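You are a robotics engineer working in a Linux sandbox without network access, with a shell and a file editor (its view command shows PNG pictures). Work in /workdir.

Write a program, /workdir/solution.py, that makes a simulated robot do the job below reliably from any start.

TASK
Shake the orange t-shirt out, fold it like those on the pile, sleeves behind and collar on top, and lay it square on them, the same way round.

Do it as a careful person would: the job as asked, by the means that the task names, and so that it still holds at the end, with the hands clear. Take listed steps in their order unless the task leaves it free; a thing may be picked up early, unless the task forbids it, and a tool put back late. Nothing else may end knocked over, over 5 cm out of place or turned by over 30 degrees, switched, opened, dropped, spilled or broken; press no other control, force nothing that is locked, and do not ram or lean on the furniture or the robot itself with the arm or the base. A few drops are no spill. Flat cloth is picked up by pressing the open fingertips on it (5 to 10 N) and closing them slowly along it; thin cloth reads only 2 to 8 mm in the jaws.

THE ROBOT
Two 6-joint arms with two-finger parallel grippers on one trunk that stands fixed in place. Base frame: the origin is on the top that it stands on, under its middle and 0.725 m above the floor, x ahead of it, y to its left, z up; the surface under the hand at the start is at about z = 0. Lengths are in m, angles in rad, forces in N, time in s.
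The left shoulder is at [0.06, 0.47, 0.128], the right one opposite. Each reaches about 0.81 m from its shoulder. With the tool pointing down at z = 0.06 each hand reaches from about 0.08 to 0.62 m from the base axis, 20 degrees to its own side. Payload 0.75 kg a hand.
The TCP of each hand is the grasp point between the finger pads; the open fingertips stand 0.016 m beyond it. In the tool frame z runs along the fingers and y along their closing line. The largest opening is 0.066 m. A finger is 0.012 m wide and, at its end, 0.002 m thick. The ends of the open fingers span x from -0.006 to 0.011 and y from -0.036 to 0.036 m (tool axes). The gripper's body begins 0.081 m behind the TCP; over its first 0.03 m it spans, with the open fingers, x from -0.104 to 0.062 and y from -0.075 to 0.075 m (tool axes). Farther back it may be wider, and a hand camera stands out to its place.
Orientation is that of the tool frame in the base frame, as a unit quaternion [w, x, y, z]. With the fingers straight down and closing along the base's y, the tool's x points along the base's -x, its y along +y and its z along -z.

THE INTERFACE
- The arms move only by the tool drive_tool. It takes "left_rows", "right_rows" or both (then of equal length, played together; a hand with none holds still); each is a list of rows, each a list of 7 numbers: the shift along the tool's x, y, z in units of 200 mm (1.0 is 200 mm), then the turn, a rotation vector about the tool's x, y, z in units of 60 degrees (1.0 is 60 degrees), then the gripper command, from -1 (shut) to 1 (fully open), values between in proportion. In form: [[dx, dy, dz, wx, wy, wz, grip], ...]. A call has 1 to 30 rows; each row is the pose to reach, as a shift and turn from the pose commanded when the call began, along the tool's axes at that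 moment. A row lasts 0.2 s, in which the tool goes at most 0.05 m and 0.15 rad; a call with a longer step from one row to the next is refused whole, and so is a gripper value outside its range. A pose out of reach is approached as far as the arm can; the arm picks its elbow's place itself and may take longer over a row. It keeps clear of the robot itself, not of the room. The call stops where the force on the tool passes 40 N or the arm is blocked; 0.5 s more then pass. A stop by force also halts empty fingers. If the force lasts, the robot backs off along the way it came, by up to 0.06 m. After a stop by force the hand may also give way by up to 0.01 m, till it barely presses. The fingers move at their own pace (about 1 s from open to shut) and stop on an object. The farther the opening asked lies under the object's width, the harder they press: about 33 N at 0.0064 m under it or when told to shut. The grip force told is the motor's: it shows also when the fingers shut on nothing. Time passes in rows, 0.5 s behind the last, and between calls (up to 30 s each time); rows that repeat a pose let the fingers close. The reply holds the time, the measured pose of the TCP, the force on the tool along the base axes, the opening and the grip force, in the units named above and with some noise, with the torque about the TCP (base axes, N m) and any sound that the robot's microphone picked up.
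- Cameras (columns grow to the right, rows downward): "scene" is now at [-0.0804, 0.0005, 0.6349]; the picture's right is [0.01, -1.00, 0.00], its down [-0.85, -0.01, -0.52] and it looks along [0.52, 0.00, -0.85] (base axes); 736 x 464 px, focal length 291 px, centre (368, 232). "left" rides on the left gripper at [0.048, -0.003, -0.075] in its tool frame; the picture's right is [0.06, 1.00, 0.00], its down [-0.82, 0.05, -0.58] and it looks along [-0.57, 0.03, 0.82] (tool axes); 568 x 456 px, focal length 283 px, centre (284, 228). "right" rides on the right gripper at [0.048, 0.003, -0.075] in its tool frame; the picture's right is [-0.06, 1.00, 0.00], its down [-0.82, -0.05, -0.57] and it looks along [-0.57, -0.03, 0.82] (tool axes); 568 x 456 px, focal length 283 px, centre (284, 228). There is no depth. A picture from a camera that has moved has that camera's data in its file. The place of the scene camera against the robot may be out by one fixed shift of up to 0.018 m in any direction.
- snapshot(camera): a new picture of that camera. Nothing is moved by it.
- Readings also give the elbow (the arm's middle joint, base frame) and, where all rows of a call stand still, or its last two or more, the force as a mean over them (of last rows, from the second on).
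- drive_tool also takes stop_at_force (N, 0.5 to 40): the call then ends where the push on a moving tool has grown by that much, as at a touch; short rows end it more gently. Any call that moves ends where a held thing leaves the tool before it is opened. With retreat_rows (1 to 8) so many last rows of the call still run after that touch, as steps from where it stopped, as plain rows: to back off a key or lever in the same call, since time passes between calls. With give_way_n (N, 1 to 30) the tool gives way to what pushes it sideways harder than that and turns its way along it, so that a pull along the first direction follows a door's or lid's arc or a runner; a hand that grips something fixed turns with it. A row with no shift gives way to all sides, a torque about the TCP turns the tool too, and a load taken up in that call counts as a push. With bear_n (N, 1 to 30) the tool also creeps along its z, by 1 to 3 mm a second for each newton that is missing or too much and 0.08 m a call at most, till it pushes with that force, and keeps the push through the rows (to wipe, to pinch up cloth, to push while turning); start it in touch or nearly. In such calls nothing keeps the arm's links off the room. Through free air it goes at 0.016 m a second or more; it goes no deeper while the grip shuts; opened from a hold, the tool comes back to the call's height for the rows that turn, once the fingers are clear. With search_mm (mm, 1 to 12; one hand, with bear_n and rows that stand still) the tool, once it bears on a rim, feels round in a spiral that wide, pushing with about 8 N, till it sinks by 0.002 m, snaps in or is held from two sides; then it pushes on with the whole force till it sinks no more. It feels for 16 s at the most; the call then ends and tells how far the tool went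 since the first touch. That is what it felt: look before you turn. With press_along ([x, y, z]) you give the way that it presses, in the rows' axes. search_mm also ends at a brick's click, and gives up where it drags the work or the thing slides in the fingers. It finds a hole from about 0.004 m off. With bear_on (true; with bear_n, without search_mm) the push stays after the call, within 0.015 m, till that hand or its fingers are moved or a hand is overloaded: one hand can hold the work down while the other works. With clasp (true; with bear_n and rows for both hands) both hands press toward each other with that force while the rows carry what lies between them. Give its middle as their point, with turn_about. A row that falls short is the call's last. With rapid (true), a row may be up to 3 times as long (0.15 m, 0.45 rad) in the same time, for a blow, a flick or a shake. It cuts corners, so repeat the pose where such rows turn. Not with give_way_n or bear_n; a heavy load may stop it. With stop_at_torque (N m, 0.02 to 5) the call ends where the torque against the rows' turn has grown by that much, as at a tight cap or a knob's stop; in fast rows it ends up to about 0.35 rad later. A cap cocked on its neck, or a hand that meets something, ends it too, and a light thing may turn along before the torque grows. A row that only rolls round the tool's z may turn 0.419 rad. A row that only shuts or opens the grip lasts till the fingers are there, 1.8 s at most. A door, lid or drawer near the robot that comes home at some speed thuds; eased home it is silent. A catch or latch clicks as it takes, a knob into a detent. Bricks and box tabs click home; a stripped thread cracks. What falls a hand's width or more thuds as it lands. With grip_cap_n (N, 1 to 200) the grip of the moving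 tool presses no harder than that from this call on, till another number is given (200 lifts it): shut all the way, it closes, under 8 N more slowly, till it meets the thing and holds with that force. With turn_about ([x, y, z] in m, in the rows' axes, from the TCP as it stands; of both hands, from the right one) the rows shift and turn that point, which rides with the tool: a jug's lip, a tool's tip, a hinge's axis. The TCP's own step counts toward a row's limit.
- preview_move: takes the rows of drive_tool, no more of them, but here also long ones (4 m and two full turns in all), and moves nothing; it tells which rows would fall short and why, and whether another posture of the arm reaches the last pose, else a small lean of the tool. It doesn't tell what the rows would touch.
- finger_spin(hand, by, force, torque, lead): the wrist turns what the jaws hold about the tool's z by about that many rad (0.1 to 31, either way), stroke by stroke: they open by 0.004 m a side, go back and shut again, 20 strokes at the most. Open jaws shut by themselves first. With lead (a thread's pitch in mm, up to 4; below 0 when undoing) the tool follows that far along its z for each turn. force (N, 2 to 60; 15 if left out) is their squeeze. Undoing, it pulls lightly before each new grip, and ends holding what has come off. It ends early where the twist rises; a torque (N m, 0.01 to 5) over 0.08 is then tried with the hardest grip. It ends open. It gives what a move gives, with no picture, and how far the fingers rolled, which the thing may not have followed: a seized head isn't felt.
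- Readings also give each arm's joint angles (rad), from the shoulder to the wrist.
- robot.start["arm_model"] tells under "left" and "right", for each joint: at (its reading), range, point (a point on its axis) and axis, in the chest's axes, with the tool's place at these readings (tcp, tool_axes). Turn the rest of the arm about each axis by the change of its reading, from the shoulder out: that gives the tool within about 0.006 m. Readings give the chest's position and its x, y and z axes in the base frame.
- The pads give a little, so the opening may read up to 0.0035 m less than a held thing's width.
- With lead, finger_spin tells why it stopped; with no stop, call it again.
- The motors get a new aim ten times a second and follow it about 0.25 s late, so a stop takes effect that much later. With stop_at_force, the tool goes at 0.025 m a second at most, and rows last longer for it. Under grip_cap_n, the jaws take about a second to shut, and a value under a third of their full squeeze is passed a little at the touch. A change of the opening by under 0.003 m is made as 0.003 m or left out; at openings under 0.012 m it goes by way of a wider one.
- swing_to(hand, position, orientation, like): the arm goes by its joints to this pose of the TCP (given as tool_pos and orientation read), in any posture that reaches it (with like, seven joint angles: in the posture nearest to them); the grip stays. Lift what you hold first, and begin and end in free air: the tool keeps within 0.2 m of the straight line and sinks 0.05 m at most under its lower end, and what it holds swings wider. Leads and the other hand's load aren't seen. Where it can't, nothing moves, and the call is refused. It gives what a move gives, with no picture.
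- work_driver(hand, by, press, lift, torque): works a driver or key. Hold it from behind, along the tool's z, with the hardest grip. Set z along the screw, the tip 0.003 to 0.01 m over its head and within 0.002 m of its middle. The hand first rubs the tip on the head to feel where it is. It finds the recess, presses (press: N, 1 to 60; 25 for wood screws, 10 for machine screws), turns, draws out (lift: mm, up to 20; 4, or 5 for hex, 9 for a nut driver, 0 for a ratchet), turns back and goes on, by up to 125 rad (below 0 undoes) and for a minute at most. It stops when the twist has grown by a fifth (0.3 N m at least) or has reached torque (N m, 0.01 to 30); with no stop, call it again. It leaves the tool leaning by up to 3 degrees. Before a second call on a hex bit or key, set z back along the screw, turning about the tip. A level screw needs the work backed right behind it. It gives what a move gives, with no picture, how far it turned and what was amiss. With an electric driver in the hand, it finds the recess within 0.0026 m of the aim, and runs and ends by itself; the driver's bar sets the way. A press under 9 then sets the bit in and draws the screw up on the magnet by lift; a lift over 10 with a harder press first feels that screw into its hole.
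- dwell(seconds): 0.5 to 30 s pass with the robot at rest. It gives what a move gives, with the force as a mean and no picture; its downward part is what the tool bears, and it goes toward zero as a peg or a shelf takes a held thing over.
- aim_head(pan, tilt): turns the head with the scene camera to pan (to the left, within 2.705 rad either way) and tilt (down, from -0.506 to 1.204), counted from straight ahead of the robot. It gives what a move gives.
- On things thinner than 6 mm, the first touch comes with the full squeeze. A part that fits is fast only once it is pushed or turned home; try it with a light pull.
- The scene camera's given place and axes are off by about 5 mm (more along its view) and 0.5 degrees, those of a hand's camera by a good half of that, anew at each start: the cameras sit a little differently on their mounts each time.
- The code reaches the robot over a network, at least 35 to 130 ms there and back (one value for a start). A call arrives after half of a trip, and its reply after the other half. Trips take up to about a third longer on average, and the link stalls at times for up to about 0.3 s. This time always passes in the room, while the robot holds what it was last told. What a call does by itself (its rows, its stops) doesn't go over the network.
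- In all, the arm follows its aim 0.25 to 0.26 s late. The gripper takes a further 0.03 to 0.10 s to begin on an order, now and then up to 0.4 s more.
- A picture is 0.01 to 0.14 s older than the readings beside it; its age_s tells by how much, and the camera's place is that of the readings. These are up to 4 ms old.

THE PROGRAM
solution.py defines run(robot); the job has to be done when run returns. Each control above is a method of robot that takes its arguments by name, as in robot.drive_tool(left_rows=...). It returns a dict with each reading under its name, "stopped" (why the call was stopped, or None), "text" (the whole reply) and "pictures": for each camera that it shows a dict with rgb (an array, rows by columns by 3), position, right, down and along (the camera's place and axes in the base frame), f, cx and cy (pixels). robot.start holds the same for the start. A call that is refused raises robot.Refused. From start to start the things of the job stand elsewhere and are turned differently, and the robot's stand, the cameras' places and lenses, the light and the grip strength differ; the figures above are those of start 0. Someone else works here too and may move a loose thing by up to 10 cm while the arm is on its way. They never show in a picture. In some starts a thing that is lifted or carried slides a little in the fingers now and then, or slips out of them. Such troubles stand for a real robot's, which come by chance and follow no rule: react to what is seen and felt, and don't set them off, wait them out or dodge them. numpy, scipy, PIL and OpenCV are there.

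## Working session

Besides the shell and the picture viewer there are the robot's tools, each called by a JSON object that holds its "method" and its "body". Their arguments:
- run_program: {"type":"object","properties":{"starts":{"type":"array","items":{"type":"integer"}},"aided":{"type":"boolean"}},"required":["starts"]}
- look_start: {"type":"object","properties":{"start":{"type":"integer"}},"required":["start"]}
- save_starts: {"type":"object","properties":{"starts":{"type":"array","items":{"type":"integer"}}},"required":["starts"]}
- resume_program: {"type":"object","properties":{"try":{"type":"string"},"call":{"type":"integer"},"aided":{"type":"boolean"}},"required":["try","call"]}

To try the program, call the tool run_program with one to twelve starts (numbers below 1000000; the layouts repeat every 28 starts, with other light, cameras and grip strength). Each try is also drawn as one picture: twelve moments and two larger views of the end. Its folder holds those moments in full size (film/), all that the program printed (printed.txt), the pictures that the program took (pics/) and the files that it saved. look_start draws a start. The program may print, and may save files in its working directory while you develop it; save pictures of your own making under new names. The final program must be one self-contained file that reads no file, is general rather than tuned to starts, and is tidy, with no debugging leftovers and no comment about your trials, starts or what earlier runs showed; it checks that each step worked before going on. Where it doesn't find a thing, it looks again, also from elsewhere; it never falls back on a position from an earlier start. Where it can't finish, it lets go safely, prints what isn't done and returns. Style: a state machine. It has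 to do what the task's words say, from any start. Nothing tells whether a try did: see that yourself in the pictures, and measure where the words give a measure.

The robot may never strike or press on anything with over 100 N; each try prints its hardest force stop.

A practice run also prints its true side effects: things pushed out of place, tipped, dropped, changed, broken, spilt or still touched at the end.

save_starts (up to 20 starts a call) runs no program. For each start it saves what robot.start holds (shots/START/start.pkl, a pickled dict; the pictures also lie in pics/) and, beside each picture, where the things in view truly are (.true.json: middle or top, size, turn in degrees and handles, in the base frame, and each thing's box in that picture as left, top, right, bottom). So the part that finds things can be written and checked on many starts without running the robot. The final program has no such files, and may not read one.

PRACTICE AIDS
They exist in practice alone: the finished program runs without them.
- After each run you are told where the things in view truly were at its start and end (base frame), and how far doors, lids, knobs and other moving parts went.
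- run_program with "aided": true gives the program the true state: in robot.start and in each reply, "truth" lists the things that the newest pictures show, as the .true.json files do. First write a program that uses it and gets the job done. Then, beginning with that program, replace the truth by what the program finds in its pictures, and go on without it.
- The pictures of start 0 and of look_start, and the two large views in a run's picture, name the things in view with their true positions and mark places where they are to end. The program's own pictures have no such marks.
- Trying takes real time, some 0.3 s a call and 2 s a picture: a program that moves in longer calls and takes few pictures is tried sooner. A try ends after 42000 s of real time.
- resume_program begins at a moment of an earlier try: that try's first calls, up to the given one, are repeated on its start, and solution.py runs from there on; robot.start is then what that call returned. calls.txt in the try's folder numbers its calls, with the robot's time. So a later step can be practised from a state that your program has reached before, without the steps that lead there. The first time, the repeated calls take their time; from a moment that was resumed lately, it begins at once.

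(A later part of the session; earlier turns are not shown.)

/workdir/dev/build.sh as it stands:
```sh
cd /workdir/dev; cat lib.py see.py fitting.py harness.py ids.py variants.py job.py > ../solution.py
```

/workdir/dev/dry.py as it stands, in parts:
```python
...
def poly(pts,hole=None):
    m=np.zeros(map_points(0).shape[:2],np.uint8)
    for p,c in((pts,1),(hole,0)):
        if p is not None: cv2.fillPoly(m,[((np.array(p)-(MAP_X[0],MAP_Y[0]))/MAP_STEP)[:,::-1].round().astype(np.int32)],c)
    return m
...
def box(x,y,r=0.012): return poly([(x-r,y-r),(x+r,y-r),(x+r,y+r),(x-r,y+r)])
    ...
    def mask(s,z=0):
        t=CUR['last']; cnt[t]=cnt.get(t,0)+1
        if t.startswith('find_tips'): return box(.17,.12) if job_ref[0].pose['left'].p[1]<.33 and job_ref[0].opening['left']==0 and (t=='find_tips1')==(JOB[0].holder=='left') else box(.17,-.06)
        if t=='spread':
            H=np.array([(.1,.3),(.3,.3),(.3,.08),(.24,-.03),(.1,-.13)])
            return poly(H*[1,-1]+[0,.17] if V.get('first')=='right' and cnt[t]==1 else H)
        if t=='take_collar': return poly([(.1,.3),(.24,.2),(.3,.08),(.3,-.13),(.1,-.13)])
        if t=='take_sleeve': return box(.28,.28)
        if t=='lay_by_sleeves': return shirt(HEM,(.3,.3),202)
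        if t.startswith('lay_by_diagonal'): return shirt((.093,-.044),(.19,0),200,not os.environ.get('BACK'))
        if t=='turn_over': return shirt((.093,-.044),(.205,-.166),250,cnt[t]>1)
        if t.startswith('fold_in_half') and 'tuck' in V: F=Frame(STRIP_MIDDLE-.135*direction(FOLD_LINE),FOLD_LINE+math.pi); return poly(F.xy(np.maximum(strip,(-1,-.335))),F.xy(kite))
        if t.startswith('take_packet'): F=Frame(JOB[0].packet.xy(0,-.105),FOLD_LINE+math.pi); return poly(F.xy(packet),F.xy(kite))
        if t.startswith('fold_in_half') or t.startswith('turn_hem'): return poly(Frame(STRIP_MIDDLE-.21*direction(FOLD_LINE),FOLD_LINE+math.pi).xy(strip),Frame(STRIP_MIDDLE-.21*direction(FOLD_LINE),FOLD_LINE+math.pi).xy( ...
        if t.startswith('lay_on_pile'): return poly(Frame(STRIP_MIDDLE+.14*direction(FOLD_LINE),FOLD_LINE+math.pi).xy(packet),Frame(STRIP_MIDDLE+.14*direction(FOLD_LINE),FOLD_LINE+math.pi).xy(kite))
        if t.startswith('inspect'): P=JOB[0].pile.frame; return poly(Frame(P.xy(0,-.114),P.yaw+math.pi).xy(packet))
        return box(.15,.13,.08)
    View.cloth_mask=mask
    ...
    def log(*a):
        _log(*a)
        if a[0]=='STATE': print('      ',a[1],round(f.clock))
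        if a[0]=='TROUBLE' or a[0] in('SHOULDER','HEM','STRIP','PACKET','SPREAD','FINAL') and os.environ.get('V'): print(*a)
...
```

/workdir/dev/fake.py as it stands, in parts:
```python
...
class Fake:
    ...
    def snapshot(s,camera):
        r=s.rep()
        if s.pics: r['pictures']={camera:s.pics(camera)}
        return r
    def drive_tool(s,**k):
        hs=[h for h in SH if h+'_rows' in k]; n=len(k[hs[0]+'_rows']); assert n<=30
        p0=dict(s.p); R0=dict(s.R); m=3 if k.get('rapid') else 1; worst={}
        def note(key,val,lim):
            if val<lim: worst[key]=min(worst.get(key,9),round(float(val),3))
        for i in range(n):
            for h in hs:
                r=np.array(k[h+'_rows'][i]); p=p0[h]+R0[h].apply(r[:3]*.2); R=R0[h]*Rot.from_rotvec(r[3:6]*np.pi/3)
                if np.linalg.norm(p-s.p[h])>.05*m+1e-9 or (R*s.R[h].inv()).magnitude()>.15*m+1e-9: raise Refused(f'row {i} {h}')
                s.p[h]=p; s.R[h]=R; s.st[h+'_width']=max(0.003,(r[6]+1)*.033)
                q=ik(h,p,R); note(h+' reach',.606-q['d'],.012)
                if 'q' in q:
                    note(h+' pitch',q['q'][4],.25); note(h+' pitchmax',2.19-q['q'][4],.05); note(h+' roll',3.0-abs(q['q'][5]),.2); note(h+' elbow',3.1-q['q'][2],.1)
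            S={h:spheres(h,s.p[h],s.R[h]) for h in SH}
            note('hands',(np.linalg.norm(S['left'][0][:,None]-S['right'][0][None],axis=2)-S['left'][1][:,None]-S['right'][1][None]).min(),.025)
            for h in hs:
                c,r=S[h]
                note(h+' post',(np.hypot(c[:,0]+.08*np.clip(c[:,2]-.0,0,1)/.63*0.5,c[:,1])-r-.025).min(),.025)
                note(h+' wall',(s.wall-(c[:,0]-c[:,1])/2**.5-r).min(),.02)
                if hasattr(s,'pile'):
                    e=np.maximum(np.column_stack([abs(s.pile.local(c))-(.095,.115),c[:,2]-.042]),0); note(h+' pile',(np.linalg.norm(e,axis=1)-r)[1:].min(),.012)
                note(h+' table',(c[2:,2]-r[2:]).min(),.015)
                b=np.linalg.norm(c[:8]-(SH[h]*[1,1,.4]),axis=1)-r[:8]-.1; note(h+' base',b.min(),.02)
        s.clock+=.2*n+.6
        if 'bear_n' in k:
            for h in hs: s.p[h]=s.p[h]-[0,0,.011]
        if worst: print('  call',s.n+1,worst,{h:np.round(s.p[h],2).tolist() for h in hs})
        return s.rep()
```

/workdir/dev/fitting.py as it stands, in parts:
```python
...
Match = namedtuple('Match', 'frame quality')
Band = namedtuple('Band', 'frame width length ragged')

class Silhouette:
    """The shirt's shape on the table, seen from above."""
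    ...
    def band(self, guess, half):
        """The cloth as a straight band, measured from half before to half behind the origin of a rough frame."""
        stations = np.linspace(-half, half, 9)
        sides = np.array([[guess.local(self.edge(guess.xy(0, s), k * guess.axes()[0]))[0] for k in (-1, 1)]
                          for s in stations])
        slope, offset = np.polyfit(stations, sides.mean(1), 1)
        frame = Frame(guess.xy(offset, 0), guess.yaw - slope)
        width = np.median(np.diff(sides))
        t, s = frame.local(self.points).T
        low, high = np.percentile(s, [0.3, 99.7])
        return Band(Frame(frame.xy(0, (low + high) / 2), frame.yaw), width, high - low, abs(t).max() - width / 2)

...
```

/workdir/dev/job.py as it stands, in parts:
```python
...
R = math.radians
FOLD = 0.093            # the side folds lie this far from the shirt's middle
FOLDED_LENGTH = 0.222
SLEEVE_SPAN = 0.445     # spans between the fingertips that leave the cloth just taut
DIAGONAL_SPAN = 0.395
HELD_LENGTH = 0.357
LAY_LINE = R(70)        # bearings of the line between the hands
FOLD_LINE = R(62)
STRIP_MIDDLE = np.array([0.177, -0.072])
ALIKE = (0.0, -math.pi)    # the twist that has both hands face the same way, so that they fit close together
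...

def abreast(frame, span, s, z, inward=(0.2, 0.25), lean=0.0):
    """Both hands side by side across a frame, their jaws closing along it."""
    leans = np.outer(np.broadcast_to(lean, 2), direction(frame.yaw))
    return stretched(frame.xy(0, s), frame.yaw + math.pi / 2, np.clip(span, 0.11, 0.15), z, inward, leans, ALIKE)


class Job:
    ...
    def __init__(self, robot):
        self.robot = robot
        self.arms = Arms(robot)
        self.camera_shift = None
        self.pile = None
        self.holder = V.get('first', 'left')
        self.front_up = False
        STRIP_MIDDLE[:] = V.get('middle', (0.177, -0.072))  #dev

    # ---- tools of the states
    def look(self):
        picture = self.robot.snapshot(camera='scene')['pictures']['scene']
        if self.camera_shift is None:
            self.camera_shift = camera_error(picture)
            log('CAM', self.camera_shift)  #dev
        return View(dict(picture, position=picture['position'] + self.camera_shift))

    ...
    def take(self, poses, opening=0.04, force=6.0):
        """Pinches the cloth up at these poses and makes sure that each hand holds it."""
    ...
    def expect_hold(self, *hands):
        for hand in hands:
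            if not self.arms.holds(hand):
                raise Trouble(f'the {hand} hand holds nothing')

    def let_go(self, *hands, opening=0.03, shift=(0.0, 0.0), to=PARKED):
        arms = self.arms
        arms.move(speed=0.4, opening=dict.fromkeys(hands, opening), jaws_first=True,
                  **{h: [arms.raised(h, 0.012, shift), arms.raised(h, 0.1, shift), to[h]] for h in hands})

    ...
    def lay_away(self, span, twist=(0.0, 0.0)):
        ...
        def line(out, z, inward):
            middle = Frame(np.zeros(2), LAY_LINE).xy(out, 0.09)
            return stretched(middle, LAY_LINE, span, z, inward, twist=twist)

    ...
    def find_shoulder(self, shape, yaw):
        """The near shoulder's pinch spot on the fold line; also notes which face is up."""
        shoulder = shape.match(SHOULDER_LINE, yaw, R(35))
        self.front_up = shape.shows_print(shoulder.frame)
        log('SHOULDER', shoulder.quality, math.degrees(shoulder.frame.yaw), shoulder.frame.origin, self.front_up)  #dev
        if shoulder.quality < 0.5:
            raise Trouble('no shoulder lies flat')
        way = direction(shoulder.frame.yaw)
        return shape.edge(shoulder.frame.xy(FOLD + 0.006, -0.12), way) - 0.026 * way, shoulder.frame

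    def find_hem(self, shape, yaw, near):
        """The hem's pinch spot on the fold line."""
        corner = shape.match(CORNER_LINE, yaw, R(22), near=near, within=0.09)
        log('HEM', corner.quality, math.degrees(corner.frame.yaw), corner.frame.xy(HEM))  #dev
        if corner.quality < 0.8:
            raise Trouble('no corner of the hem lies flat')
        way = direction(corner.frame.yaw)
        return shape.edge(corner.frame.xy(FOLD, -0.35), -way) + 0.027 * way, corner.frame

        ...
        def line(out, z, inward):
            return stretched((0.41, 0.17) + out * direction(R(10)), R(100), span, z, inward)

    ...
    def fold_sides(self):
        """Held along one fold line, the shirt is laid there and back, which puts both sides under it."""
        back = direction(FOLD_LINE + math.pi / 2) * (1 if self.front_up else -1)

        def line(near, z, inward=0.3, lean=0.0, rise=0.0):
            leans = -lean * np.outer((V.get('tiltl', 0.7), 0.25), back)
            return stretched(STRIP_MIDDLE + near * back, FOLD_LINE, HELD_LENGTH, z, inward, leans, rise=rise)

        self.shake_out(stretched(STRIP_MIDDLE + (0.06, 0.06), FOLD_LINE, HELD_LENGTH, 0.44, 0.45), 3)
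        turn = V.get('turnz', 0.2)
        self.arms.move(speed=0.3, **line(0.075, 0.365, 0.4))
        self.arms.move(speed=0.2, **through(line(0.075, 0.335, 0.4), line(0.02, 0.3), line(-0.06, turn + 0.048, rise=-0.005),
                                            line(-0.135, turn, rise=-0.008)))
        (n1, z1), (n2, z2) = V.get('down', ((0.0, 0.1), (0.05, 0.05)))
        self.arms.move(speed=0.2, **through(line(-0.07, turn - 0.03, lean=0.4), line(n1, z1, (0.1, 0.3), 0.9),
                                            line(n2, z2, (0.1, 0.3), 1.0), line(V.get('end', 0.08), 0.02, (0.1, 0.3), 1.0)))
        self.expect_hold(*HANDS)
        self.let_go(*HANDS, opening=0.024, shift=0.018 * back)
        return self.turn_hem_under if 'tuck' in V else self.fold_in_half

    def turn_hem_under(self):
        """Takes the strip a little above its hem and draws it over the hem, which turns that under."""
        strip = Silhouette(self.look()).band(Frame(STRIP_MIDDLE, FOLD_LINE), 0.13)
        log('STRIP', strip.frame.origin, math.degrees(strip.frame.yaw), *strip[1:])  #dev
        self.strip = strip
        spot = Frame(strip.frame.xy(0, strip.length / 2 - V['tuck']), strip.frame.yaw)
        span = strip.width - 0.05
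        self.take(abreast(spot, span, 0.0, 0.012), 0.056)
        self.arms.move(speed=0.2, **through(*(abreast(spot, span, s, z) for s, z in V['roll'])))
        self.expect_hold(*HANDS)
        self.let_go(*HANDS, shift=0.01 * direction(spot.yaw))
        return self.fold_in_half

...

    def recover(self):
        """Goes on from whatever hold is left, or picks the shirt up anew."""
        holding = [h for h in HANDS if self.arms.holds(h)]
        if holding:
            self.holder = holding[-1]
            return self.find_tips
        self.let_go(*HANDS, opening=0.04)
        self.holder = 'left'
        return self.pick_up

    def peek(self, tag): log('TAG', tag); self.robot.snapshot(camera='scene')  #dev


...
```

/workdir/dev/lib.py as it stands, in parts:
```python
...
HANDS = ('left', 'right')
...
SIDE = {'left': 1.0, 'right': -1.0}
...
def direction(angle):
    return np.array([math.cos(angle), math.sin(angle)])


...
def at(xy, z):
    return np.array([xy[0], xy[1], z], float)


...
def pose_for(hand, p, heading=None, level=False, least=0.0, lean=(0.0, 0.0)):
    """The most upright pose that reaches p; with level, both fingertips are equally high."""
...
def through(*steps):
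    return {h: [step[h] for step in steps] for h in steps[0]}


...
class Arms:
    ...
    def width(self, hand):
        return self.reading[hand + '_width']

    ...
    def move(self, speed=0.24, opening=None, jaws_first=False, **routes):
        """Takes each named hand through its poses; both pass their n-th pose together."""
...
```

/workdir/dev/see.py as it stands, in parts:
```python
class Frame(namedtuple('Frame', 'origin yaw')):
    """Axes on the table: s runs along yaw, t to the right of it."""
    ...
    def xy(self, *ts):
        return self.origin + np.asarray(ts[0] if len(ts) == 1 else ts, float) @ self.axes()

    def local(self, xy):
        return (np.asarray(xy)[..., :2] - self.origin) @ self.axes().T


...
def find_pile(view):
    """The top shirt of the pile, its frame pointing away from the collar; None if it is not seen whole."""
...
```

```bash
cd /workdir/dev; cp job.py job_017.py; python3 - <<'E'
s=open('job.py').read()
a=s.index('    def turn_hem_under(self):'); b=s.index('    def recover(self):')
new='''    def take_strip(self):
        """Pinches the strip at its middle, through both of the sides that lie under it."""
        view = self.look()
        self.pile = find_pile(view) or self.pile
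        shape = Silhouette(view)
        strip = shape.band(Frame(STRIP_MIDDLE, FOLD_LINE), 0.15)
        log('STRIP', strip.frame.origin, math.degrees(strip.frame.yaw), *strip[1:])  #dev
        spot = Frame(strip.frame.xy(0, V['mid']), strip.frame.yaw)
        self.span = np.clip(np.median(strip.widths) - 2 * V['inset'], 0.07, 0.11)
        self.take(abreast(spot, self.span, 0.0, 0.012, V['leans']), V['open'])
        for _ in range(2):
            thin = [h for h in HANDS if self.arms.width(h) < 0.0048]
            if not thin:
                break
            log('THIN', thin)  #dev
            self.arms.move(speed=0.2, opening=dict.fromkeys(HANDS, V['open']), jaws_first=True, **abreast(spot, self.span, 0.0, 0.04, V['leans']))
            spot = Frame(spot.xy(-0.006 * sum(SIDE[h] for h in thin), 0), spot.yaw)
            self.span += 0.012 * len(thin)
            self.take(abreast(spot, self.span, 0.0, 0.012, V['leans']), V['open'])
        self.arms.move(speed=0.24, **abreast(spot, self.span, 0.0, 0.265, V['leans']))
        self.peek('hangP')  #dev
        self.aim = Frame(self.pile.frame.xy(0, -0.003), self.pile.frame.yaw + R(1))
        self.drapes = 0
        return self.drape

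    def over(self, s, z, lean=0.0):
        return abreast(self.aim, self.span, s, z, (max(V['leans'][0], 0.55), min(V['leans'][1], 0.12)), lean)

    def drape(self):
        """Draws the two hanging halves over the pile, from its near end to its far one."""
        self.arms.move(speed=0.2, **through(self.over(-0.115, 0.265), self.over(-0.125, 0.245)))
        if not self.drapes: self.peek('ready')  #dev
        lean = V['lean3']
        self.arms.move(speed=0.16, **through(self.over(-0.025, 0.155, 0.4 * lean), self.over(0.045, 0.1, 0.8 * lean), self.over(0.1, 0.066, lean)))
        self.expect_hold(*HANDS)
        self.drapes += 1
        pile = self.pile.frame
        packet = Silhouette(self.look(), 0.053).band(pile, 0.065)
        collar = pile.local(packet.frame.xy(0, -packet.length / 2))
        log('PACKET', collar, math.degrees(packet.frame.yaw - pile.yaw), *packet[1:], [self.arms.width(h) for h in HANDS])  #dev
        if self.drapes <= V['again']:
            self.arms.move(speed=0.2, **through(self.over(0.06, 0.115, 0.8 * lean), self.over(-0.01, 0.2, 0.4 * lean), self.over(-0.085, 0.26)))
            shift = np.clip(pile.local(packet.frame.xy(0, 0.114 - packet.length / 2)), -0.02, 0.02) * (1.0, 0.5)
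            self.aim = Frame(self.aim.xy(-shift), self.aim.yaw - np.clip(packet.frame.yaw - pile.yaw, -0.1, 0.1))
            return self.drape
        self.let_go(*HANDS, opening=V['free'], shift=V['wipe'] * direction(pile.yaw))
        packet = Silhouette(self.look(), 0.053).band(pile, 0.08)
        log('FINAL', pile.local(packet.frame.origin), math.degrees(packet.frame.yaw - pile.yaw), *packet[1:])  #dev
        self.arms.move(speed=0.5, opening={'left': 0.066}, left=pose_for('left', at(pile.xy(-0.21, 0.03), 0.09), R(-45), lean=0.55 * direction(R(-45)))); self.robot.snapshot(camera='left')  #dev
        return None

'''
s=s[:a]+new+s[b:]
s=s.replace("""        self.let_go(*HANDS, opening=0.024, shift=0.018 * back)
        return self.turn_hem_under if 'tuck' in V else self.fold_in_half""","""        self.peek('held')  #dev
        self.let_go(*HANDS, opening=0.024, shift=0.018 * back)
        return self.take_strip""")
s=s.replace("""def abreast(frame, span, s, z, inward=(0.2, 0.25), lean=0.0):""","def abreast(frame, span, s, z, inward, lean=0.0):").replace("np.clip(span, 0.11, 0.15), z, inward","span, z, inward")
s=s.replace("FOLD = 0.093            # the side folds lie this far from the shirt's middle\nFOLDED_LENGTH = 0.222\n","SHOULDER_HOLD = 0.095   # the holds for the side fold lie this far from the shirt's middle\nHEM_HOLD = 0.074\n")
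s=s.replace("FOLD + 0.006","SHOULDER_HOLD").replace("corner.frame.xy(FOLD, -0.35)","corner.frame.xy(HEM_HOLD, -0.35)")
s=s.replace("DIAGONAL_SPAN = 0.395","DIAGONAL_SPAN = 0.384").replace("HELD_LENGTH = 0.357","HELD_LENGTH = 0.359")
s=s.replace("STRIP_MIDDLE = np.array([0.177, -0.072])","STRIP_MIDDLE = np.array([0.218, -0.018])").replace("        STRIP_MIDDLE[:] = V.get('middle', (0.177, -0.072))  #dev\n","")
s=s.replace("V.get('tiltl', 0.7)","0.35").replace("        (n1, z1), (n2, z2) = V.get('down', ((0.0, 0.1), (0.05, 0.05)))\n","").replace("line(n1, z1,","line(-0.02, 0.09,").replace("line(n2, z2,","line(0.025, 0.042,").replace("V.get('end', 0.08)","0.08")
open('job.py','w').write(s)
s=open('fitting.py').read()
s=s.replace("Band = namedtuple('Band', 'frame width length ragged')","Band = namedtuple('Band', 'frame widths length ragged')")
s=s.replace("        width = np.median(np.diff(sides))\n","        widths = np.diff(sides)[:, 0]\n").replace("frame.yaw), width, high - low, abs(t).max() - width / 2)","frame.yaw), widths, high - low, abs(t).max() - np.median(widths) / 2)")
open('fitting.py','w').write(s)
s=open('dry.py').read()
a=s.index("        if t.startswith('fold_in_half') and 'tuck'"); b=s.index("        return box(.15,.13,.08)")
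s=s[:a]+"""        if t.startswith('take_strip') or t.startswith('fold_sides'): F=Frame(STRIP_MIDDLE-.235*direction(FOLD_LINE),FOLD_LINE+math.pi); return poly(F.xy(strip*(.94,1.02)),F.xy(kite))
        if t.startswith(('drape','release','inspect')): P=JOB[0].pile.frame; return poly(Frame(P.xy(0,-.114),P.yaw+math.pi).xy(packet),Frame(P.xy(0,-.114),P.yaw+math.pi).xy(kite))
"""+s[b:]
open('dry.py','w').write(s)
s=open('fake.py').read()
s=s.replace("max(0.003,(r[6]+1)*.033)","max(0.006,(r[6]+1)*.033)")
open('fake.py','w').write(s)
E
cat > variants.py <<'E'

def variant(s):
    return dict(troubles=0,turnz=[0.192,0.196][s%2],inset=[0.04,0.046,0.052][s%3],leans=[(0.6,0.1),(0.6,0.1),(0.4,0.25)][s//4%3],open=[0.056,0.05][s//2%2],
                mid=[0.0,-0.005][s//6%2],again=[0,1,1,0][s%4],lean3=[-0.25,-0.45][s//3%2],free=[0.03,0.02][s//4%2],wipe=[0.025,0.04][s//2%2])
E
sh build.sh; V=1 python3 dry.py 12 13 15 18 22 2>&1 | cut -c1-220
```

```text
===== 12
       survey 0
       pick_up 1
  call 4 {'right wall': 0.017} {'left': [0.15, 0.13, 0.13], 'right': [0.2, -0.4, 0.24]}
       find_tips 4
  call 12 {'hands': 0.018} {'right': [0.17, 0.12, 0.09]}
       spread 28
SPREAD 0.15500000000000005 0.11100000000000002
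       take_sleeve 34
       lay_by_sleeves 42
HEM 1.0 201.91171808818555 [0.30045731 0.30101627]
       lay_by_diagonal 54
SHOULDER 0.9879518072289156 200.0699961712044 [ 0.18009261 -0.10164687] True
       fold_sides 72
       take_strip 85
STRIP [ 0.21078888 -0.0311858 ] 61.96180281365793 [0.175 0.175 0.176 0.176 0.176 0.176 0.176 0.176 0.175] 0.42561525818008455 0.00013747082485766893
  call 62 {'left post': 0.023} {'left': [0.16, -0.0, 0.03], 'right': [0.25, -0.05, 0.03]}
  call 63 {'left post': 0.023} {'left': [0.16, -0.0, 0.02], 'right': [0.25, -0.05, 0.02]}
  call 64 {'left post': 0.025} {'left': [0.16, -0.0, 0.28], 'right': [0.25, -0.05, 0.28]}
       drape 92
  call 66 {'right wall': 0.006} {'left': [0.35, -0.18, 0.25], 'right': [0.43, -0.26, 0.26]}
  call 68 {'right wall': 0.007} {'left': [0.51, -0.02, 0.08], 'right': [0.58, -0.1, 0.08]}
PACKET [-0.00066885 -0.10918293] -0.14691225516174267 [0.186 0.187 0.186 0.186 0.185 0.187 0.187 0.187 0.186] 0.22191413547302402 0.0010564661725719626 [0.006, 0.006]
FINAL [-0.00027407  0.00178107] -0.11936620731892744 [0.185 0.187 0.186 0.186 0.185 0.187 0.187 0.187 0.187] 0.22187134259051433 0.0006387791425239014
       end 102
===== 13
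       survey 0
       pick_up 1
  call 4 {'right wall': 0.008} {'left': [0.15, 0.13, 0.13], 'right': [0.2, -0.4, 0.24]}
       find_tips 4
  call 7 {'right wall': 0.015} {'left': [0.21, -0.04, 0.42], 'right': [0.2, -0.4, 0.24]}
  call 12 {'hands': 0.018} {'right': [0.17, 0.12, 0.09]}
       spread 28
SPREAD 0.15500000000000005 0.11100000000000002
       take_sleeve 34
       lay_by_sleeves 42
HEM 1.0 201.91171808818555 [0.30045731 0.30101627]
       lay_by_diagonal 54
SHOULDER 0.9879518072289156 200.0699961712044 [ 0.18009261 -0.10164687] True
       fold_sides 72
       take_strip 85
STRIP [ 0.21078888 -0.0311858 ] 61.96180281365793 [0.175 0.175 0.176 0.176 0.176 0.176 0.176 0.176 0.175] 0.42561525818008455 0.00013747082485766893
  call 61 {'hands': 0.024} {'left': [0.17, -0.01, 0.09], 'right': [0.25, -0.05, 0.09]}
  call 62 {'hands': 0.024} {'left': [0.17, -0.01, 0.03], 'right': [0.25, -0.05, 0.03]}
  call 63 {'hands': 0.024} {'left': [0.17, -0.01, 0.02], 'right': [0.25, -0.05, 0.02]}
  call 64 {'hands': 0.024} {'left': [0.17, -0.01, 0.28], 'right': [0.25, -0.05, 0.28]}
       drape 92
  call 66 {'right wall': 0.018} {'left': [0.35, -0.11, 0.26], 'right': [0.42, -0.18, 0.26]}
  call 68 {'right wall': 0.019} {'left': [0.52, 0.05, 0.08], 'right': [0.57, -0.03, 0.08]}
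PACKET [-0.00084135 -0.10989524] -0.29382451032351714 [0.187 0.187 0.187 0.187 0.187 0.186 0.186 0.186 0.186] 0.2218848682653155 0.00029882670655227705 [0.006, 0.006]
       drape 99
  call 71 {'right wall': 0.017} {'left': [0.35, -0.12, 0.26], 'right': [0.42, -0.19, 0.26]}
  call 72 {'right wall': 0.018} {'left': [0.51, 0.05, 0.08], 'right': [0.57, -0.03, 0.08]}
PACKET [-0.00084135 -0.10989524] -0.29382451032351714 [0.187 0.187 0.187 0.187 0.187 0.186 0.186 0.186 0.186] 0.2218848682653155 0.00029882670655227705 [0.006, 0.006]
FINAL [-0.00027313  0.00111483] -0.23873241463784853 [0.187 0.187 0.187 0.187 0.187 0.186 0.186 0.186 0.186] 0.2219128118062484 0.00029312659544480923
       end 108
===== 15
       survey 0
       pick_up 1
  call 4 {'right wall': 0.018} {'left': [0.15, 0.13, 0.13], 'right': [0.2, -0.4, 0.24]}
       find_tips 4
  call 12 {'hands': 0.018} {'right': [0.17, 0.12, 0.09]}
       spread 28
SPREAD 0.15500000000000005 0.11100000000000002
       take_sleeve 34
       lay_by_sleeves 42
HEM 1.0 201.91171808818555 [0.30045731 0.30101627]
       lay_by_diagonal 54
SHOULDER 0.9879518072289156 200.0699961712044 [ 0.18009261 -0.10164687] True
       fold_sides 72
       take_strip 85
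STRIP [ 0.21078888 -0.0311858 ] 61.96180281365793 [0.175 0.175 0.176 0.176 0.176 0.176 0.176 0.176 0.175] 0.42561525818008455 0.00013747082485766893
  call 62 {'left post': 0.023} {'left': [0.16, -0.0, 0.03], 'right': [0.25, -0.05, 0.03]}
  call 63 {'left post': 0.023} {'left': [0.16, -0.0, 0.02], 'right': [0.25, -0.05, 0.02]}
  call 64 {'left post': 0.025} {'left': [0.16, -0.0, 0.28], 'right': [0.25, -0.05, 0.28]}
       drape 92
  call 66 {'right wall': 0.01} {'left': [0.35, -0.17, 0.25], 'right': [0.43, -0.25, 0.26]}
  call 68 {'right wall': 0.011} {'left': [0.51, -0.01, 0.08], 'right': [0.58, -0.1, 0.08]}
PACKET [-0.00033785 -0.10921291] -0.29382451032352985 [0.186 0.186 0.186 0.186 0.186 0.187 0.187 0.187 0.187] 0.22097195541660575 0.0007854842497712622 [0.006, 0.006]
FINAL [0.00022763 0.00129836] -0.23873241463786124 [0.186 0.186 0.186 0.186 0.186 0.187 0.187 0.187 0.187] 0.2209059028474702 0.000792702543881002
       end 102
===== 18
       survey 0
       pick_up 1
  call 4 {'right wall': -0.042} {'left': [0.15, 0.13, 0.13], 'right': [0.2, -0.4, 0.24]}
       find_tips 4
  call 7 {'right wall': -0.0} {'left': [0.21, -0.04, 0.42], 'right': [0.2, -0.4, 0.24]}
  call 12 {'hands': 0.018} {'right': [0.17, 0.12, 0.09]}
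       spread 28
SPREAD 0.15500000000000005 0.11100000000000002
       take_sleeve 34
       lay_by_sleeves 42
HEM 1.0 201.91171808818555 [0.30045731 0.30101627]
       lay_by_diagonal 54
SHOULDER 0.9879518072289156 200.0699961712044 [ 0.18009261 -0.10164687] True
       fold_sides 72
       take_strip 85
STRIP [ 0.21078888 -0.0311858 ] 61.96180281365793 [0.175 0.175 0.176 0.176 0.176 0.176 0.176 0.176 0.175] 0.42561525818008455 0.00013747082485766893
  call 61 {'left post': 0.022} {'left': [0.16, -0.01, 0.09], 'right': [0.25, -0.06, 0.09]}
  call 62 {'left post': 0.018} {'left': [0.16, -0.01, 0.03], 'right': [0.25, -0.06, 0.03]}
  call 63 {'left post': 0.018} {'left': [0.16, -0.01, 0.02], 'right': [0.25, -0.06, 0.02]}
  call 64 {'left post': 0.02} {'left': [0.16, -0.01, 0.28], 'right': [0.25, -0.06, 0.28]}
       drape 92
  call 66 {'right wall': -0.001} {'left': [0.32, -0.14, 0.26], 'right': [0.39, -0.22, 0.26]}
  call 68 {'right wall': 0.0} {'left': [0.48, 0.02, 0.08], 'right': [0.55, -0.06, 0.08]}
PACKET [ 0.0005     -0.10960155] -6.3611093629270335e-15 [0.187 0.187 0.187 0.187 0.187 0.187 0.187 0.187 0.187] 0.22061731573020277 0.0002673844385056162 [0.006, 0.006]
  call 70 {'right wall': 0.0} {'left': [0.34, -0.11, 0.27], 'right': [0.42, -0.19, 0.28]}
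       drape 99
  call 71 {'right wall': 0.0} {'left': [0.31, -0.14, 0.26], 'right': [0.39, -0.22, 0.26]}
  call 72 {'right wall': 0.0} {'left': [0.47, 0.02, 0.08], 'right': [0.54, -0.06, 0.08]}
PACKET [ 0.0005     -0.10960155] -6.3611093629270335e-15 [0.187 0.187 0.187 0.187 0.187 0.187 0.187 0.187 0.187] 0.22061731573020277 0.0002673844385056162 [0.006, 0.006]
  call 74 {'right wall': 0.011} {'left': [0.2, 0.4, 0.24], 'right': [0.2, -0.4, 0.24]}
FINAL [0.0005     0.00070711] -2.5444437451708134e-14 [0.187 0.187 0.187 0.187 0.187 0.187 0.187 0.187 0.187] 0.22061731573020277 0.00026738443850565785
       end 108
===== 22
       survey 0
       pick_up 1
  call 4 {'right wall': -0.026} {'left': [0.15, 0.13, 0.13], 'right': [0.2, -0.4, 0.24]}
       find_tips 4
  call 7 {'right wall': 0.015} {'left': [0.21, -0.04, 0.42], 'right': [0.2, -0.4, 0.24]}
  call 12 {'hands': 0.018} {'right': [0.17, 0.12, 0.08]}
       spread 28
SPREAD 0.15500000000000005 0.11100000000000002
       take_sleeve 34
       lay_by_sleeves 42
HEM 1.0 201.91171808818555 [0.30045731 0.30101627]
       lay_by_diagonal 54
SHOULDER 0.9879518072289156 200.0699961712044 [ 0.18009261 -0.10164687] True
       fold_sides 72
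       take_strip 85
STRIP [ 0.21078888 -0.0311858 ] 61.96180281365793 [0.175 0.175 0.176 0.176 0.176 0.176 0.176 0.176 0.175] 0.42561525818008455 0.00013747082485766893
  call 61 {'hands': 0.01} {'left': [0.17, -0.01, 0.09], 'right': [0.25, -0.06, 0.09]}
  call 62 {'hands': 0.01} {'left': [0.17, -0.01, 0.03], 'right': [0.25, -0.06, 0.03]}
  call 63 {'hands': 0.01} {'left': [0.17, -0.01, 0.02], 'right': [0.25, -0.06, 0.02]}
  call 64 {'hands': 0.01} {'left': [0.17, -0.01, 0.28], 'right': [0.25, -0.06, 0.28]}
       drape 92
  call 66 {'hands': 0.016, 'right wall': 0.019} {'left': [0.35, -0.11, 0.26], 'right': [0.42, -0.18, 0.26]}
  call 68 {'right wall': 0.02} {'left': [0.52, 0.05, 0.08], 'right': [0.57, -0.03, 0.08]}
PACKET [ 0.00033785 -0.10921291] 0.29382451032348533 [0.186 0.186 0.186 0.186 0.186 0.187 0.187 0.187 0.187] 0.2209719554166056 0.0007854842497712067 [0.006, 0.006]
       drape 99
  call 71 {'right wall': 0.019} {'left': [0.35, -0.11, 0.26], 'right': [0.42, -0.18, 0.26]}
PACKET [ 0.00033785 -0.10921291] 0.29382451032348533 [0.186 0.186 0.186 0.186 0.186 0.187 0.187 0.187 0.187] 0.2209719554166056 0.0007854842497712067 [0.006, 0.006]
FINAL [-0.00022763  0.00129836] 0.23873241463782308 [0.186 0.186 0.186 0.186 0.186 0.187 0.187 0.187 0.187] 0.22090590284747005 0.0007927025438809465
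       end 108
```

```bash
cd /workdir/dev; sed -i "s/(max(V\['leans'\]\[0\], 0.55), min(V\['leans'\]\[1\], 0.12))/(0.7, -0.05)/" job.py; sed -i "s/\[(0.6,0.1),(0.6,0.1),(0.4,0.25)\]/[(0.65,0.0),(0.62,0.03),(0.45,0.2)]/" variants.py; sh build.sh; python3 dry.py 12 14 17 20 23 2>&1 | cut -c1-150 | grep -E "call (6|7)|===|TROUBLE|end"
```

```text
===== 12
  call 61 {'left post': 0.022} {'left': [0.16, -0.0, 0.09], 'right': [0.25, -0.05, 0.09]}
  call 62 {'left post': 0.019} {'left': [0.16, -0.0, 0.03], 'right': [0.25, -0.05, 0.03]}
  call 63 {'left post': 0.019} {'left': [0.16, -0.0, 0.02], 'right': [0.25, -0.05, 0.02]}
  call 64 {'left post': 0.02} {'left': [0.16, -0.0, 0.28], 'right': [0.25, -0.05, 0.29]}
       end 102
===== 14
  call 61 {'hands': 0.016} {'left': [0.17, -0.01, 0.09], 'right': [0.24, -0.05, 0.09]}
  call 62 {'hands': 0.016, 'left post': 0.024} {'left': [0.17, -0.01, 0.03], 'right': [0.24, -0.05, 0.03]}
  call 63 {'hands': 0.016, 'left post': 0.024} {'left': [0.17, -0.01, 0.02], 'right': [0.24, -0.05, 0.02]}
  call 64 {'hands': 0.016} {'left': [0.17, -0.01, 0.28], 'right': [0.24, -0.05, 0.29]}
  call 66 {'hands': 0.021} {'left': [0.36, -0.18, 0.25], 'right': [0.42, -0.24, 0.26]}
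  call 68 {'hands': 0.023} {'left': [0.52, -0.02, 0.08], 'right': [0.57, -0.09, 0.08]}
  call 70 {'hands': 0.023} {'left': [0.38, -0.15, 0.27], 'right': [0.44, -0.22, 0.28]}
  call 72 {'hands': 0.023} {'left': [0.52, -0.02, 0.08], 'right': [0.57, -0.09, 0.08]}
       end 108
===== 17
  call 7 {'right wall': 0.009} {'left': [0.21, -0.04, 0.42], 'right': [0.2, -0.4, 0.24]}
  call 61 {'hands': 0.014} {'left': [0.17, -0.01, 0.09], 'right': [0.24, -0.05, 0.09]}
  call 62 {'hands': 0.014} {'left': [0.17, -0.01, 0.03], 'right': [0.24, -0.05, 0.03]}
  call 63 {'hands': 0.014} {'left': [0.17, -0.01, 0.02], 'right': [0.24, -0.05, 0.02]}
  call 64 {'hands': 0.014} {'left': [0.17, -0.01, 0.28], 'right': [0.24, -0.05, 0.28]}
  call 66 {'hands': 0.017} {'left': [0.35, -0.12, 0.26], 'right': [0.42, -0.18, 0.26]}
  call 72 {'hands': 0.025} {'left': [0.51, 0.04, 0.08], 'right': [0.56, -0.02, 0.08]}
       end 108
===== 20
  call 61 {'hands': 0.005} {'left': [0.17, -0.02, 0.09], 'right': [0.24, -0.05, 0.09]}
  call 62 {'hands': 0.005} {'left': [0.17, -0.02, 0.03], 'right': [0.24, -0.05, 0.03]}
  call 63 {'hands': 0.005} {'left': [0.17, -0.02, 0.02], 'right': [0.24, -0.05, 0.02]}
  call 64 {'hands': 0.005} {'left': [0.17, -0.02, 0.28], 'right': [0.24, -0.05, 0.28]}
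  call 66 {'hands': 0.011} {'left': [0.36, -0.19, 0.25], 'right': [0.42, -0.25, 0.26]}
  call 68 {'hands': 0.023} {'left': [0.52, -0.03, 0.08], 'right': [0.57, -0.09, 0.08]}
       end 102
===== 23
  call 7 {'right wall': 0.005} {'left': [0.21, -0.04, 0.42], 'right': [0.2, -0.4, 0.24]}
  call 61 {'hands': 0.005} {'left': [0.17, -0.02, 0.09], 'right': [0.24, -0.05, 0.09]}
  call 62 {'hands': 0.005} {'left': [0.17, -0.02, 0.03], 'right': [0.24, -0.05, 0.03]}
  call 63 {'hands': 0.005} {'left': [0.17, -0.02, 0.02], 'right': [0.24, -0.05, 0.02]}
  call 64 {'hands': 0.005} {'left': [0.17, -0.02, 0.28], 'right': [0.24, -0.05, 0.28]}
  call 66 {'hands': 0.009} {'left': [0.36, -0.11, 0.26], 'right': [0.42, -0.17, 0.26]}
       end 102
```

```bash
cd /workdir/dev; sed -i "s/(0.45,0.2)\]/(0.52,0.18)]/" variants.py; sh build.sh; python3 dry.py 20 2>&1 | cut -c1-150 | grep -E "call (6|7)|===|TROUBLE|end"
```

```text
===== 20
  call 61 {'hands': 0.011} {'left': [0.17, -0.01, 0.09], 'right': [0.24, -0.05, 0.09]}
  call 62 {'hands': 0.011} {'left': [0.17, -0.01, 0.03], 'right': [0.24, -0.05, 0.03]}
  call 63 {'hands': 0.011} {'left': [0.17, -0.01, 0.02], 'right': [0.24, -0.05, 0.02]}
  call 64 {'hands': 0.011} {'left': [0.17, -0.01, 0.28], 'right': [0.24, -0.05, 0.28]}
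  call 66 {'hands': 0.017} {'left': [0.36, -0.19, 0.25], 'right': [0.42, -0.25, 0.26]}
  call 68 {'hands': 0.023} {'left': [0.52, -0.03, 0.08], 'right': [0.57, -0.09, 0.08]}
       end 102
```

{"method": "run_program", "body": {"starts": [12,13,14,15,16,17,18,19,20,21,22,23], "aided": true}}

```text
start 12: the program ran to its end; ended at 147 s after 73 calls; force stops 0; side effects: none; picture: runs/018_start12/film.png
truly, at the start (base frame, m): orange t-shirt middle [0.237, 0.221, 0.03], its own corners (two of the hem, then the upper outer ends) [[0.272, 0.232, 0.002], [0.297, 0.178, 0.002], [0.292, 0.22, 0.023], [0.209, 0.202, 0.001]], the middle of its top edge [0.245, 0.15, 0.003], 21% lying open
truly, at the end (base frame, m): orange t-shirt middle [0.513, -0.085, 0.054], its own corners (two of the hem, then the upper outer ends) [[0.493, -0.193, 0.054], [0.412, -0.112, 0.048], [0.493, -0.149, 0.059], [0.473, -0.115, 0.05]], the middle of its top edge [0.426, -0.151, 0.045], 30% lying open; folded teal t-shirt middle [0.516, -0.095, 0.031], turned 136.0 degrees; folded blue t-shirt middle [0.519, -0.097, 0.01], turned 134.0 degrees

start 13: the program ran to its end; ended at 97 s after 50 calls; force stops 0; side effects: guest tee is still touched; picture: runs/018_start13/film.png
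truly, at the start (base frame, m): orange t-shirt middle [0.141, 0.257, 0.03], its own corners (two of the hem, then the upper outer ends) [[0.171, 0.278, 0.002], [0.211, 0.236, 0.002], [0.193, 0.273, 0.023], [0.12, 0.23, 0.001]], the middle of its top edge [0.171, 0.192, 0.003], 21% lying open
truly, at the end (base frame, m): orange t-shirt middle [0.299, -0.023, 0.019], its own corners (two of the hem, then the upper outer ends) [[0.32, 0.061, 0.003], [0.436, 0.132, 0.034], [0.157, 0.136, 0.001], [0.374, -0.242, 0.012]], the middle of its top edge [0.186, -0.101, 0.002], 55% lying open; folded teal t-shirt middle [0.48, -0.06, 0.031], turned 136.0 degrees; folded blue t-shirt middle [0.484, -0.061, 0.01], turned 134.0 degrees
lay_by_diagonal: no shoulder lies flat

start 14: the program ran to its end; ended at 156 s after 82 calls; force stops 0; side effects: none; picture: runs/018_start14/film.png
truly, at the start (base frame, m): orange t-shirt middle [0.157, 0.193, 0.03], its own corners (two of the hem, then the upper outer ends) [[0.194, 0.194, 0.002], [0.205, 0.136, 0.002], [0.21, 0.178, 0.023], [0.125, 0.18, 0.001]], the middle of its top edge [0.148, 0.121, 0.003], 21% lying open
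truly, at the end (base frame, m): orange t-shirt middle [0.487, -0.104, 0.056], its own corners (two of the hem, then the upper outer ends) [[0.477, -0.197, 0.051], [0.417, -0.124, 0.048], [0.414, -0.144, 0.057], [0.479, -0.185, 0.05]], the middle of its top edge [0.41, -0.199, 0.043], 30% lying open; folded teal t-shirt middle [0.48, -0.131, 0.031], turned 136.0 degrees; folded blue t-shirt middle [0.484, -0.132, 0.01], turned 134.0 degrees

start 15: the program ran to its end; ended at 151 s after 73 calls; force stops 0; side effects: none; picture: runs/018_start15/film.png
truly, at the start (base frame, m): orange t-shirt middle [0.151, 0.098, 0.03], its own corners (two of the hem, then the upper outer ends) [[0.187, 0.105, 0.002], [0.208, 0.051, 0.002], [0.205, 0.092, 0.023], [0.121, 0.08, 0.001]], the middle of its top edge [0.154, 0.026, 0.003], 21% lying open
truly, at the end (base frame, m): orange t-shirt middle [0.493, -0.12, 0.055], its own corners (two of the hem, then the upper outer ends) [[0.471, -0.235, 0.048], [0.377, -0.142, 0.047], [0.461, -0.166, 0.07], [0.46, -0.169, 0.053]], the middle of its top edge [0.418, -0.191, 0.043], 29% lying open; folded teal t-shirt middle [0.48, -0.131, 0.031], turned 136.0 degrees; folded blue t-shirt middle [0.484, -0.132, 0.01], turned 134.0 degrees

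start 16: the program ran to its end; ended at 147 s after 73 calls; force stops 0; side effects: none; picture: runs/018_start16/film.png
truly, at the start (base frame, m): orange t-shirt middle [0.149, 0.121, 0.03], its own corners (two of the hem, then the upper outer ends) [[0.18, 0.141, 0.002], [0.219, 0.097, 0.002], [0.202, 0.135, 0.023], [0.128, 0.095, 0.001]], the middle of its top edge [0.177, 0.055, 0.003], 21% lying open
truly, at the end (base frame, m): orange t-shirt middle [0.487, -0.122, 0.053], its own corners (two of the hem, then the upper outer ends) [[0.51, -0.241, 0.046], [0.359, -0.153, 0.056], [0.468, -0.172, 0.059], [0.495, -0.197, 0.056]], the middle of its top edge [0.408, -0.201, 0.043], 32% lying open; folded teal t-shirt middle [0.48, -0.131, 0.031], turned 136.0 degrees; folded blue t-shirt middle [0.484, -0.132, 0.01], turned 134.0 degrees

start 17: the program ran to its end; ended at 146 s after 77 calls; force stops 0; side effects: none; picture: runs/018_start17/film.png
truly, at the start (base frame, m): orange t-shirt middle [0.112, 0.13, 0.03], its own corners (two of the hem, then the upper outer ends) [[0.147, 0.142, 0.002], [0.174, 0.09, 0.002], [0.166, 0.131, 0.023], [0.085, 0.109, 0.001]], the middle of its top edge [0.124, 0.059, 0.003], 21% lying open
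truly, at the end (base frame, m): orange t-shirt middle [0.494, -0.118, 0.057], its own corners (two of the hem, then the upper outer ends) [[0.44, -0.159, 0.051], [0.435, -0.148, 0.054], [0.43, -0.163, 0.056], [0.444, -0.189, 0.044]], the middle of its top edge [0.407, -0.206, 0.043], 30% lying open; folded teal t-shirt middle [0.48, -0.131, 0.031], turned 136.0 degrees; folded blue t-shirt middle [0.484, -0.132, 0.01], turned 134.0 degrees

start 18: the program ran to its end; ended at 67 s after 31 calls; force stops 0; side effects: guest tee is still touched; picture: runs/018_start18/film.png
truly, at the start (base frame, m): orange t-shirt middle [0.226, 0.144, 0.03], its own corners (two of the hem, then the upper outer ends) [[0.257, 0.164, 0.002], [0.297, 0.122, 0.002], [0.279, 0.159, 0.023], [0.206, 0.117, 0.001]], the middle of its top edge [0.256, 0.078, 0.003], 21% lying open
truly, at the end (base frame, m): orange t-shirt middle [0.271, -0.105, 0.025], its own corners (two of the hem, then the upper outer ends) [[0.336, -0.179, 0.011], [0.128, -0.131, 0.002], [0.277, -0.067, 0.001], [0.144, -0.138, 0.028]], the middle of its top edge [0.342, -0.144, 0.079], 24% lying open; folded teal t-shirt middle [0.48, -0.131, 0.031], turned 136.0 degrees; folded blue t-shirt middle [0.484, -0.132, 0.01], turned 134.0 degrees
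spread: the left hand holds nothing

start 19: the program ran to its end; ended at 134 s after 68 calls; force stops 0; side effects: none; picture: runs/018_start19/film.png
truly, at the start (base frame, m): orange t-shirt middle [0.135, 0.257, 0.03], its own corners (two of the hem, then the upper outer ends) [[0.171, 0.264, 0.002], [0.191, 0.209, 0.002], [0.189, 0.251, 0.023], [0.105, 0.241, 0.001]], the middle of its top edge [0.137, 0.185, 0.003], 21% lying open
truly, at the end (base frame, m): orange t-shirt middle [0.488, -0.047, 0.054], its own corners (two of the hem, then the upper outer ends) [[0.49, -0.176, 0.05], [0.357, -0.06, 0.045], [0.453, -0.094, 0.054], [0.476, -0.098, 0.049]], the middle of its top edge [0.395, -0.101, 0.048], 31% lying open; folded teal t-shirt middle [0.48, -0.06, 0.031], turned 136.0 degrees; folded blue t-shirt middle [0.484, -0.061, 0.01], turned 134.0 degrees

start 20: the program ran to its end; ended at 129 s after 73 calls; force stops 0; side effects: none; picture: runs/018_start20/film.png
truly, at the start (base frame, m): orange t-shirt middle [0.198, 0.136, 0.03], its own corners (two of the hem, then the upper outer ends) [[0.222, 0.164, 0.002], [0.272, 0.134, 0.002], [0.244, 0.165, 0.023], [0.186, 0.104, 0.001]], the middle of its top edge [0.246, 0.081, 0.003], 21% lying open
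truly, at the end (base frame, m): orange t-shirt middle [0.485, -0.114, 0.056], its own corners (two of the hem, then the upper outer ends) [[0.392, -0.156, 0.049], [0.456, -0.19, 0.043], [0.404, -0.118, 0.077], [0.497, -0.191, 0.053]], the middle of its top edge [0.386, -0.167, 0.045], 27% lying open; folded teal t-shirt middle [0.48, -0.131, 0.031], turned 136.0 degrees; folded blue t-shirt middle [0.484, -0.132, 0.01], turned 134.0 degrees

start 21: the program ran to its end; ended at 145 s after 77 calls; force stops 0; side effects: none; picture: runs/018_start21/film.png
truly, at the start (base frame, m): orange t-shirt middle [0.095, 0.247, 0.03], its own corners (two of the hem, then the upper outer ends) [[0.129, 0.259, 0.002], [0.158, 0.208, 0.002], [0.149, 0.249, 0.023], [0.068, 0.226, 0.001]], the middle of its top edge [0.108, 0.176, 0.003], 21% lying open
truly, at the end (base frame, m): orange t-shirt middle [0.484, -0.05, 0.054], its own corners (two of the hem, then the upper outer ends) [[0.455, -0.158, 0.048], [0.362, -0.076, 0.054], [0.475, -0.111, 0.057], [0.43, -0.076, 0.049]], the middle of its top edge [0.403, -0.118, 0.044], 28% lying open; folded teal t-shirt middle [0.48, -0.06, 0.031], turned 136.0 degrees; folded blue t-shirt middle [0.484, -0.061, 0.01], turned 134.0 degrees

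start 22: the program ran to its end; ended at 155 s after 77 calls; force stops 0; side effects: none; picture: runs/018_start22/film.png
truly, at the start (base frame, m): orange t-shirt middle [0.119, 0.124, 0.03], its own corners (two of the hem, then the upper outer ends) [[0.15, 0.144, 0.002], [0.19, 0.1, 0.002], [0.172, 0.138, 0.023], [0.098, 0.097, 0.001]], the middle of its top edge [0.149, 0.058, 0.003], 21% lying open
truly, at the end (base frame, m): orange t-shirt middle [0.486, -0.116, 0.055], its own corners (two of the hem, then the upper outer ends) [[0.48, -0.26, 0.059], [0.35, -0.157, 0.057], [0.504, -0.157, 0.057], [0.465, -0.178, 0.05]], the middle of its top edge [0.386, -0.159, 0.06], 30% lying open; folded teal t-shirt middle [0.48, -0.131, 0.031], turned 136.0 degrees; folded blue t-shirt middle [0.484, -0.132, 0.01], turned 134.0 degrees

start 23: the program ran to its end; ended at 157 s after 79 calls; force stops 0; side effects: none; picture: runs/018_start23/film.png
truly, at the start (base frame, m): orange t-shirt middle [0.168, 0.089, 0.03], its own corners (two of the hem, then the upper outer ends) [[0.199, 0.108, 0.002], [0.238, 0.064, 0.002], [0.221, 0.102, 0.023], [0.146, 0.062, 0.001]], the middle of its top edge [0.196, 0.022, 0.003], 21% lying open
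truly, at the end (base frame, m): orange t-shirt middle [0.503, -0.117, 0.054], its own corners (two of the hem, then the upper outer ends) [[0.512, -0.237, 0.044], [0.396, -0.156, 0.051], [0.466, -0.155, 0.056], [0.491, -0.17, 0.052]], the middle of its top edge [0.422, -0.19, 0.043], 30% lying open; folded teal t-shirt middle [0.48, -0.131, 0.031], turned 136.0 degrees; folded blue t-shirt middle [0.484, -0.132, 0.01], turned 134.0 degrees
```

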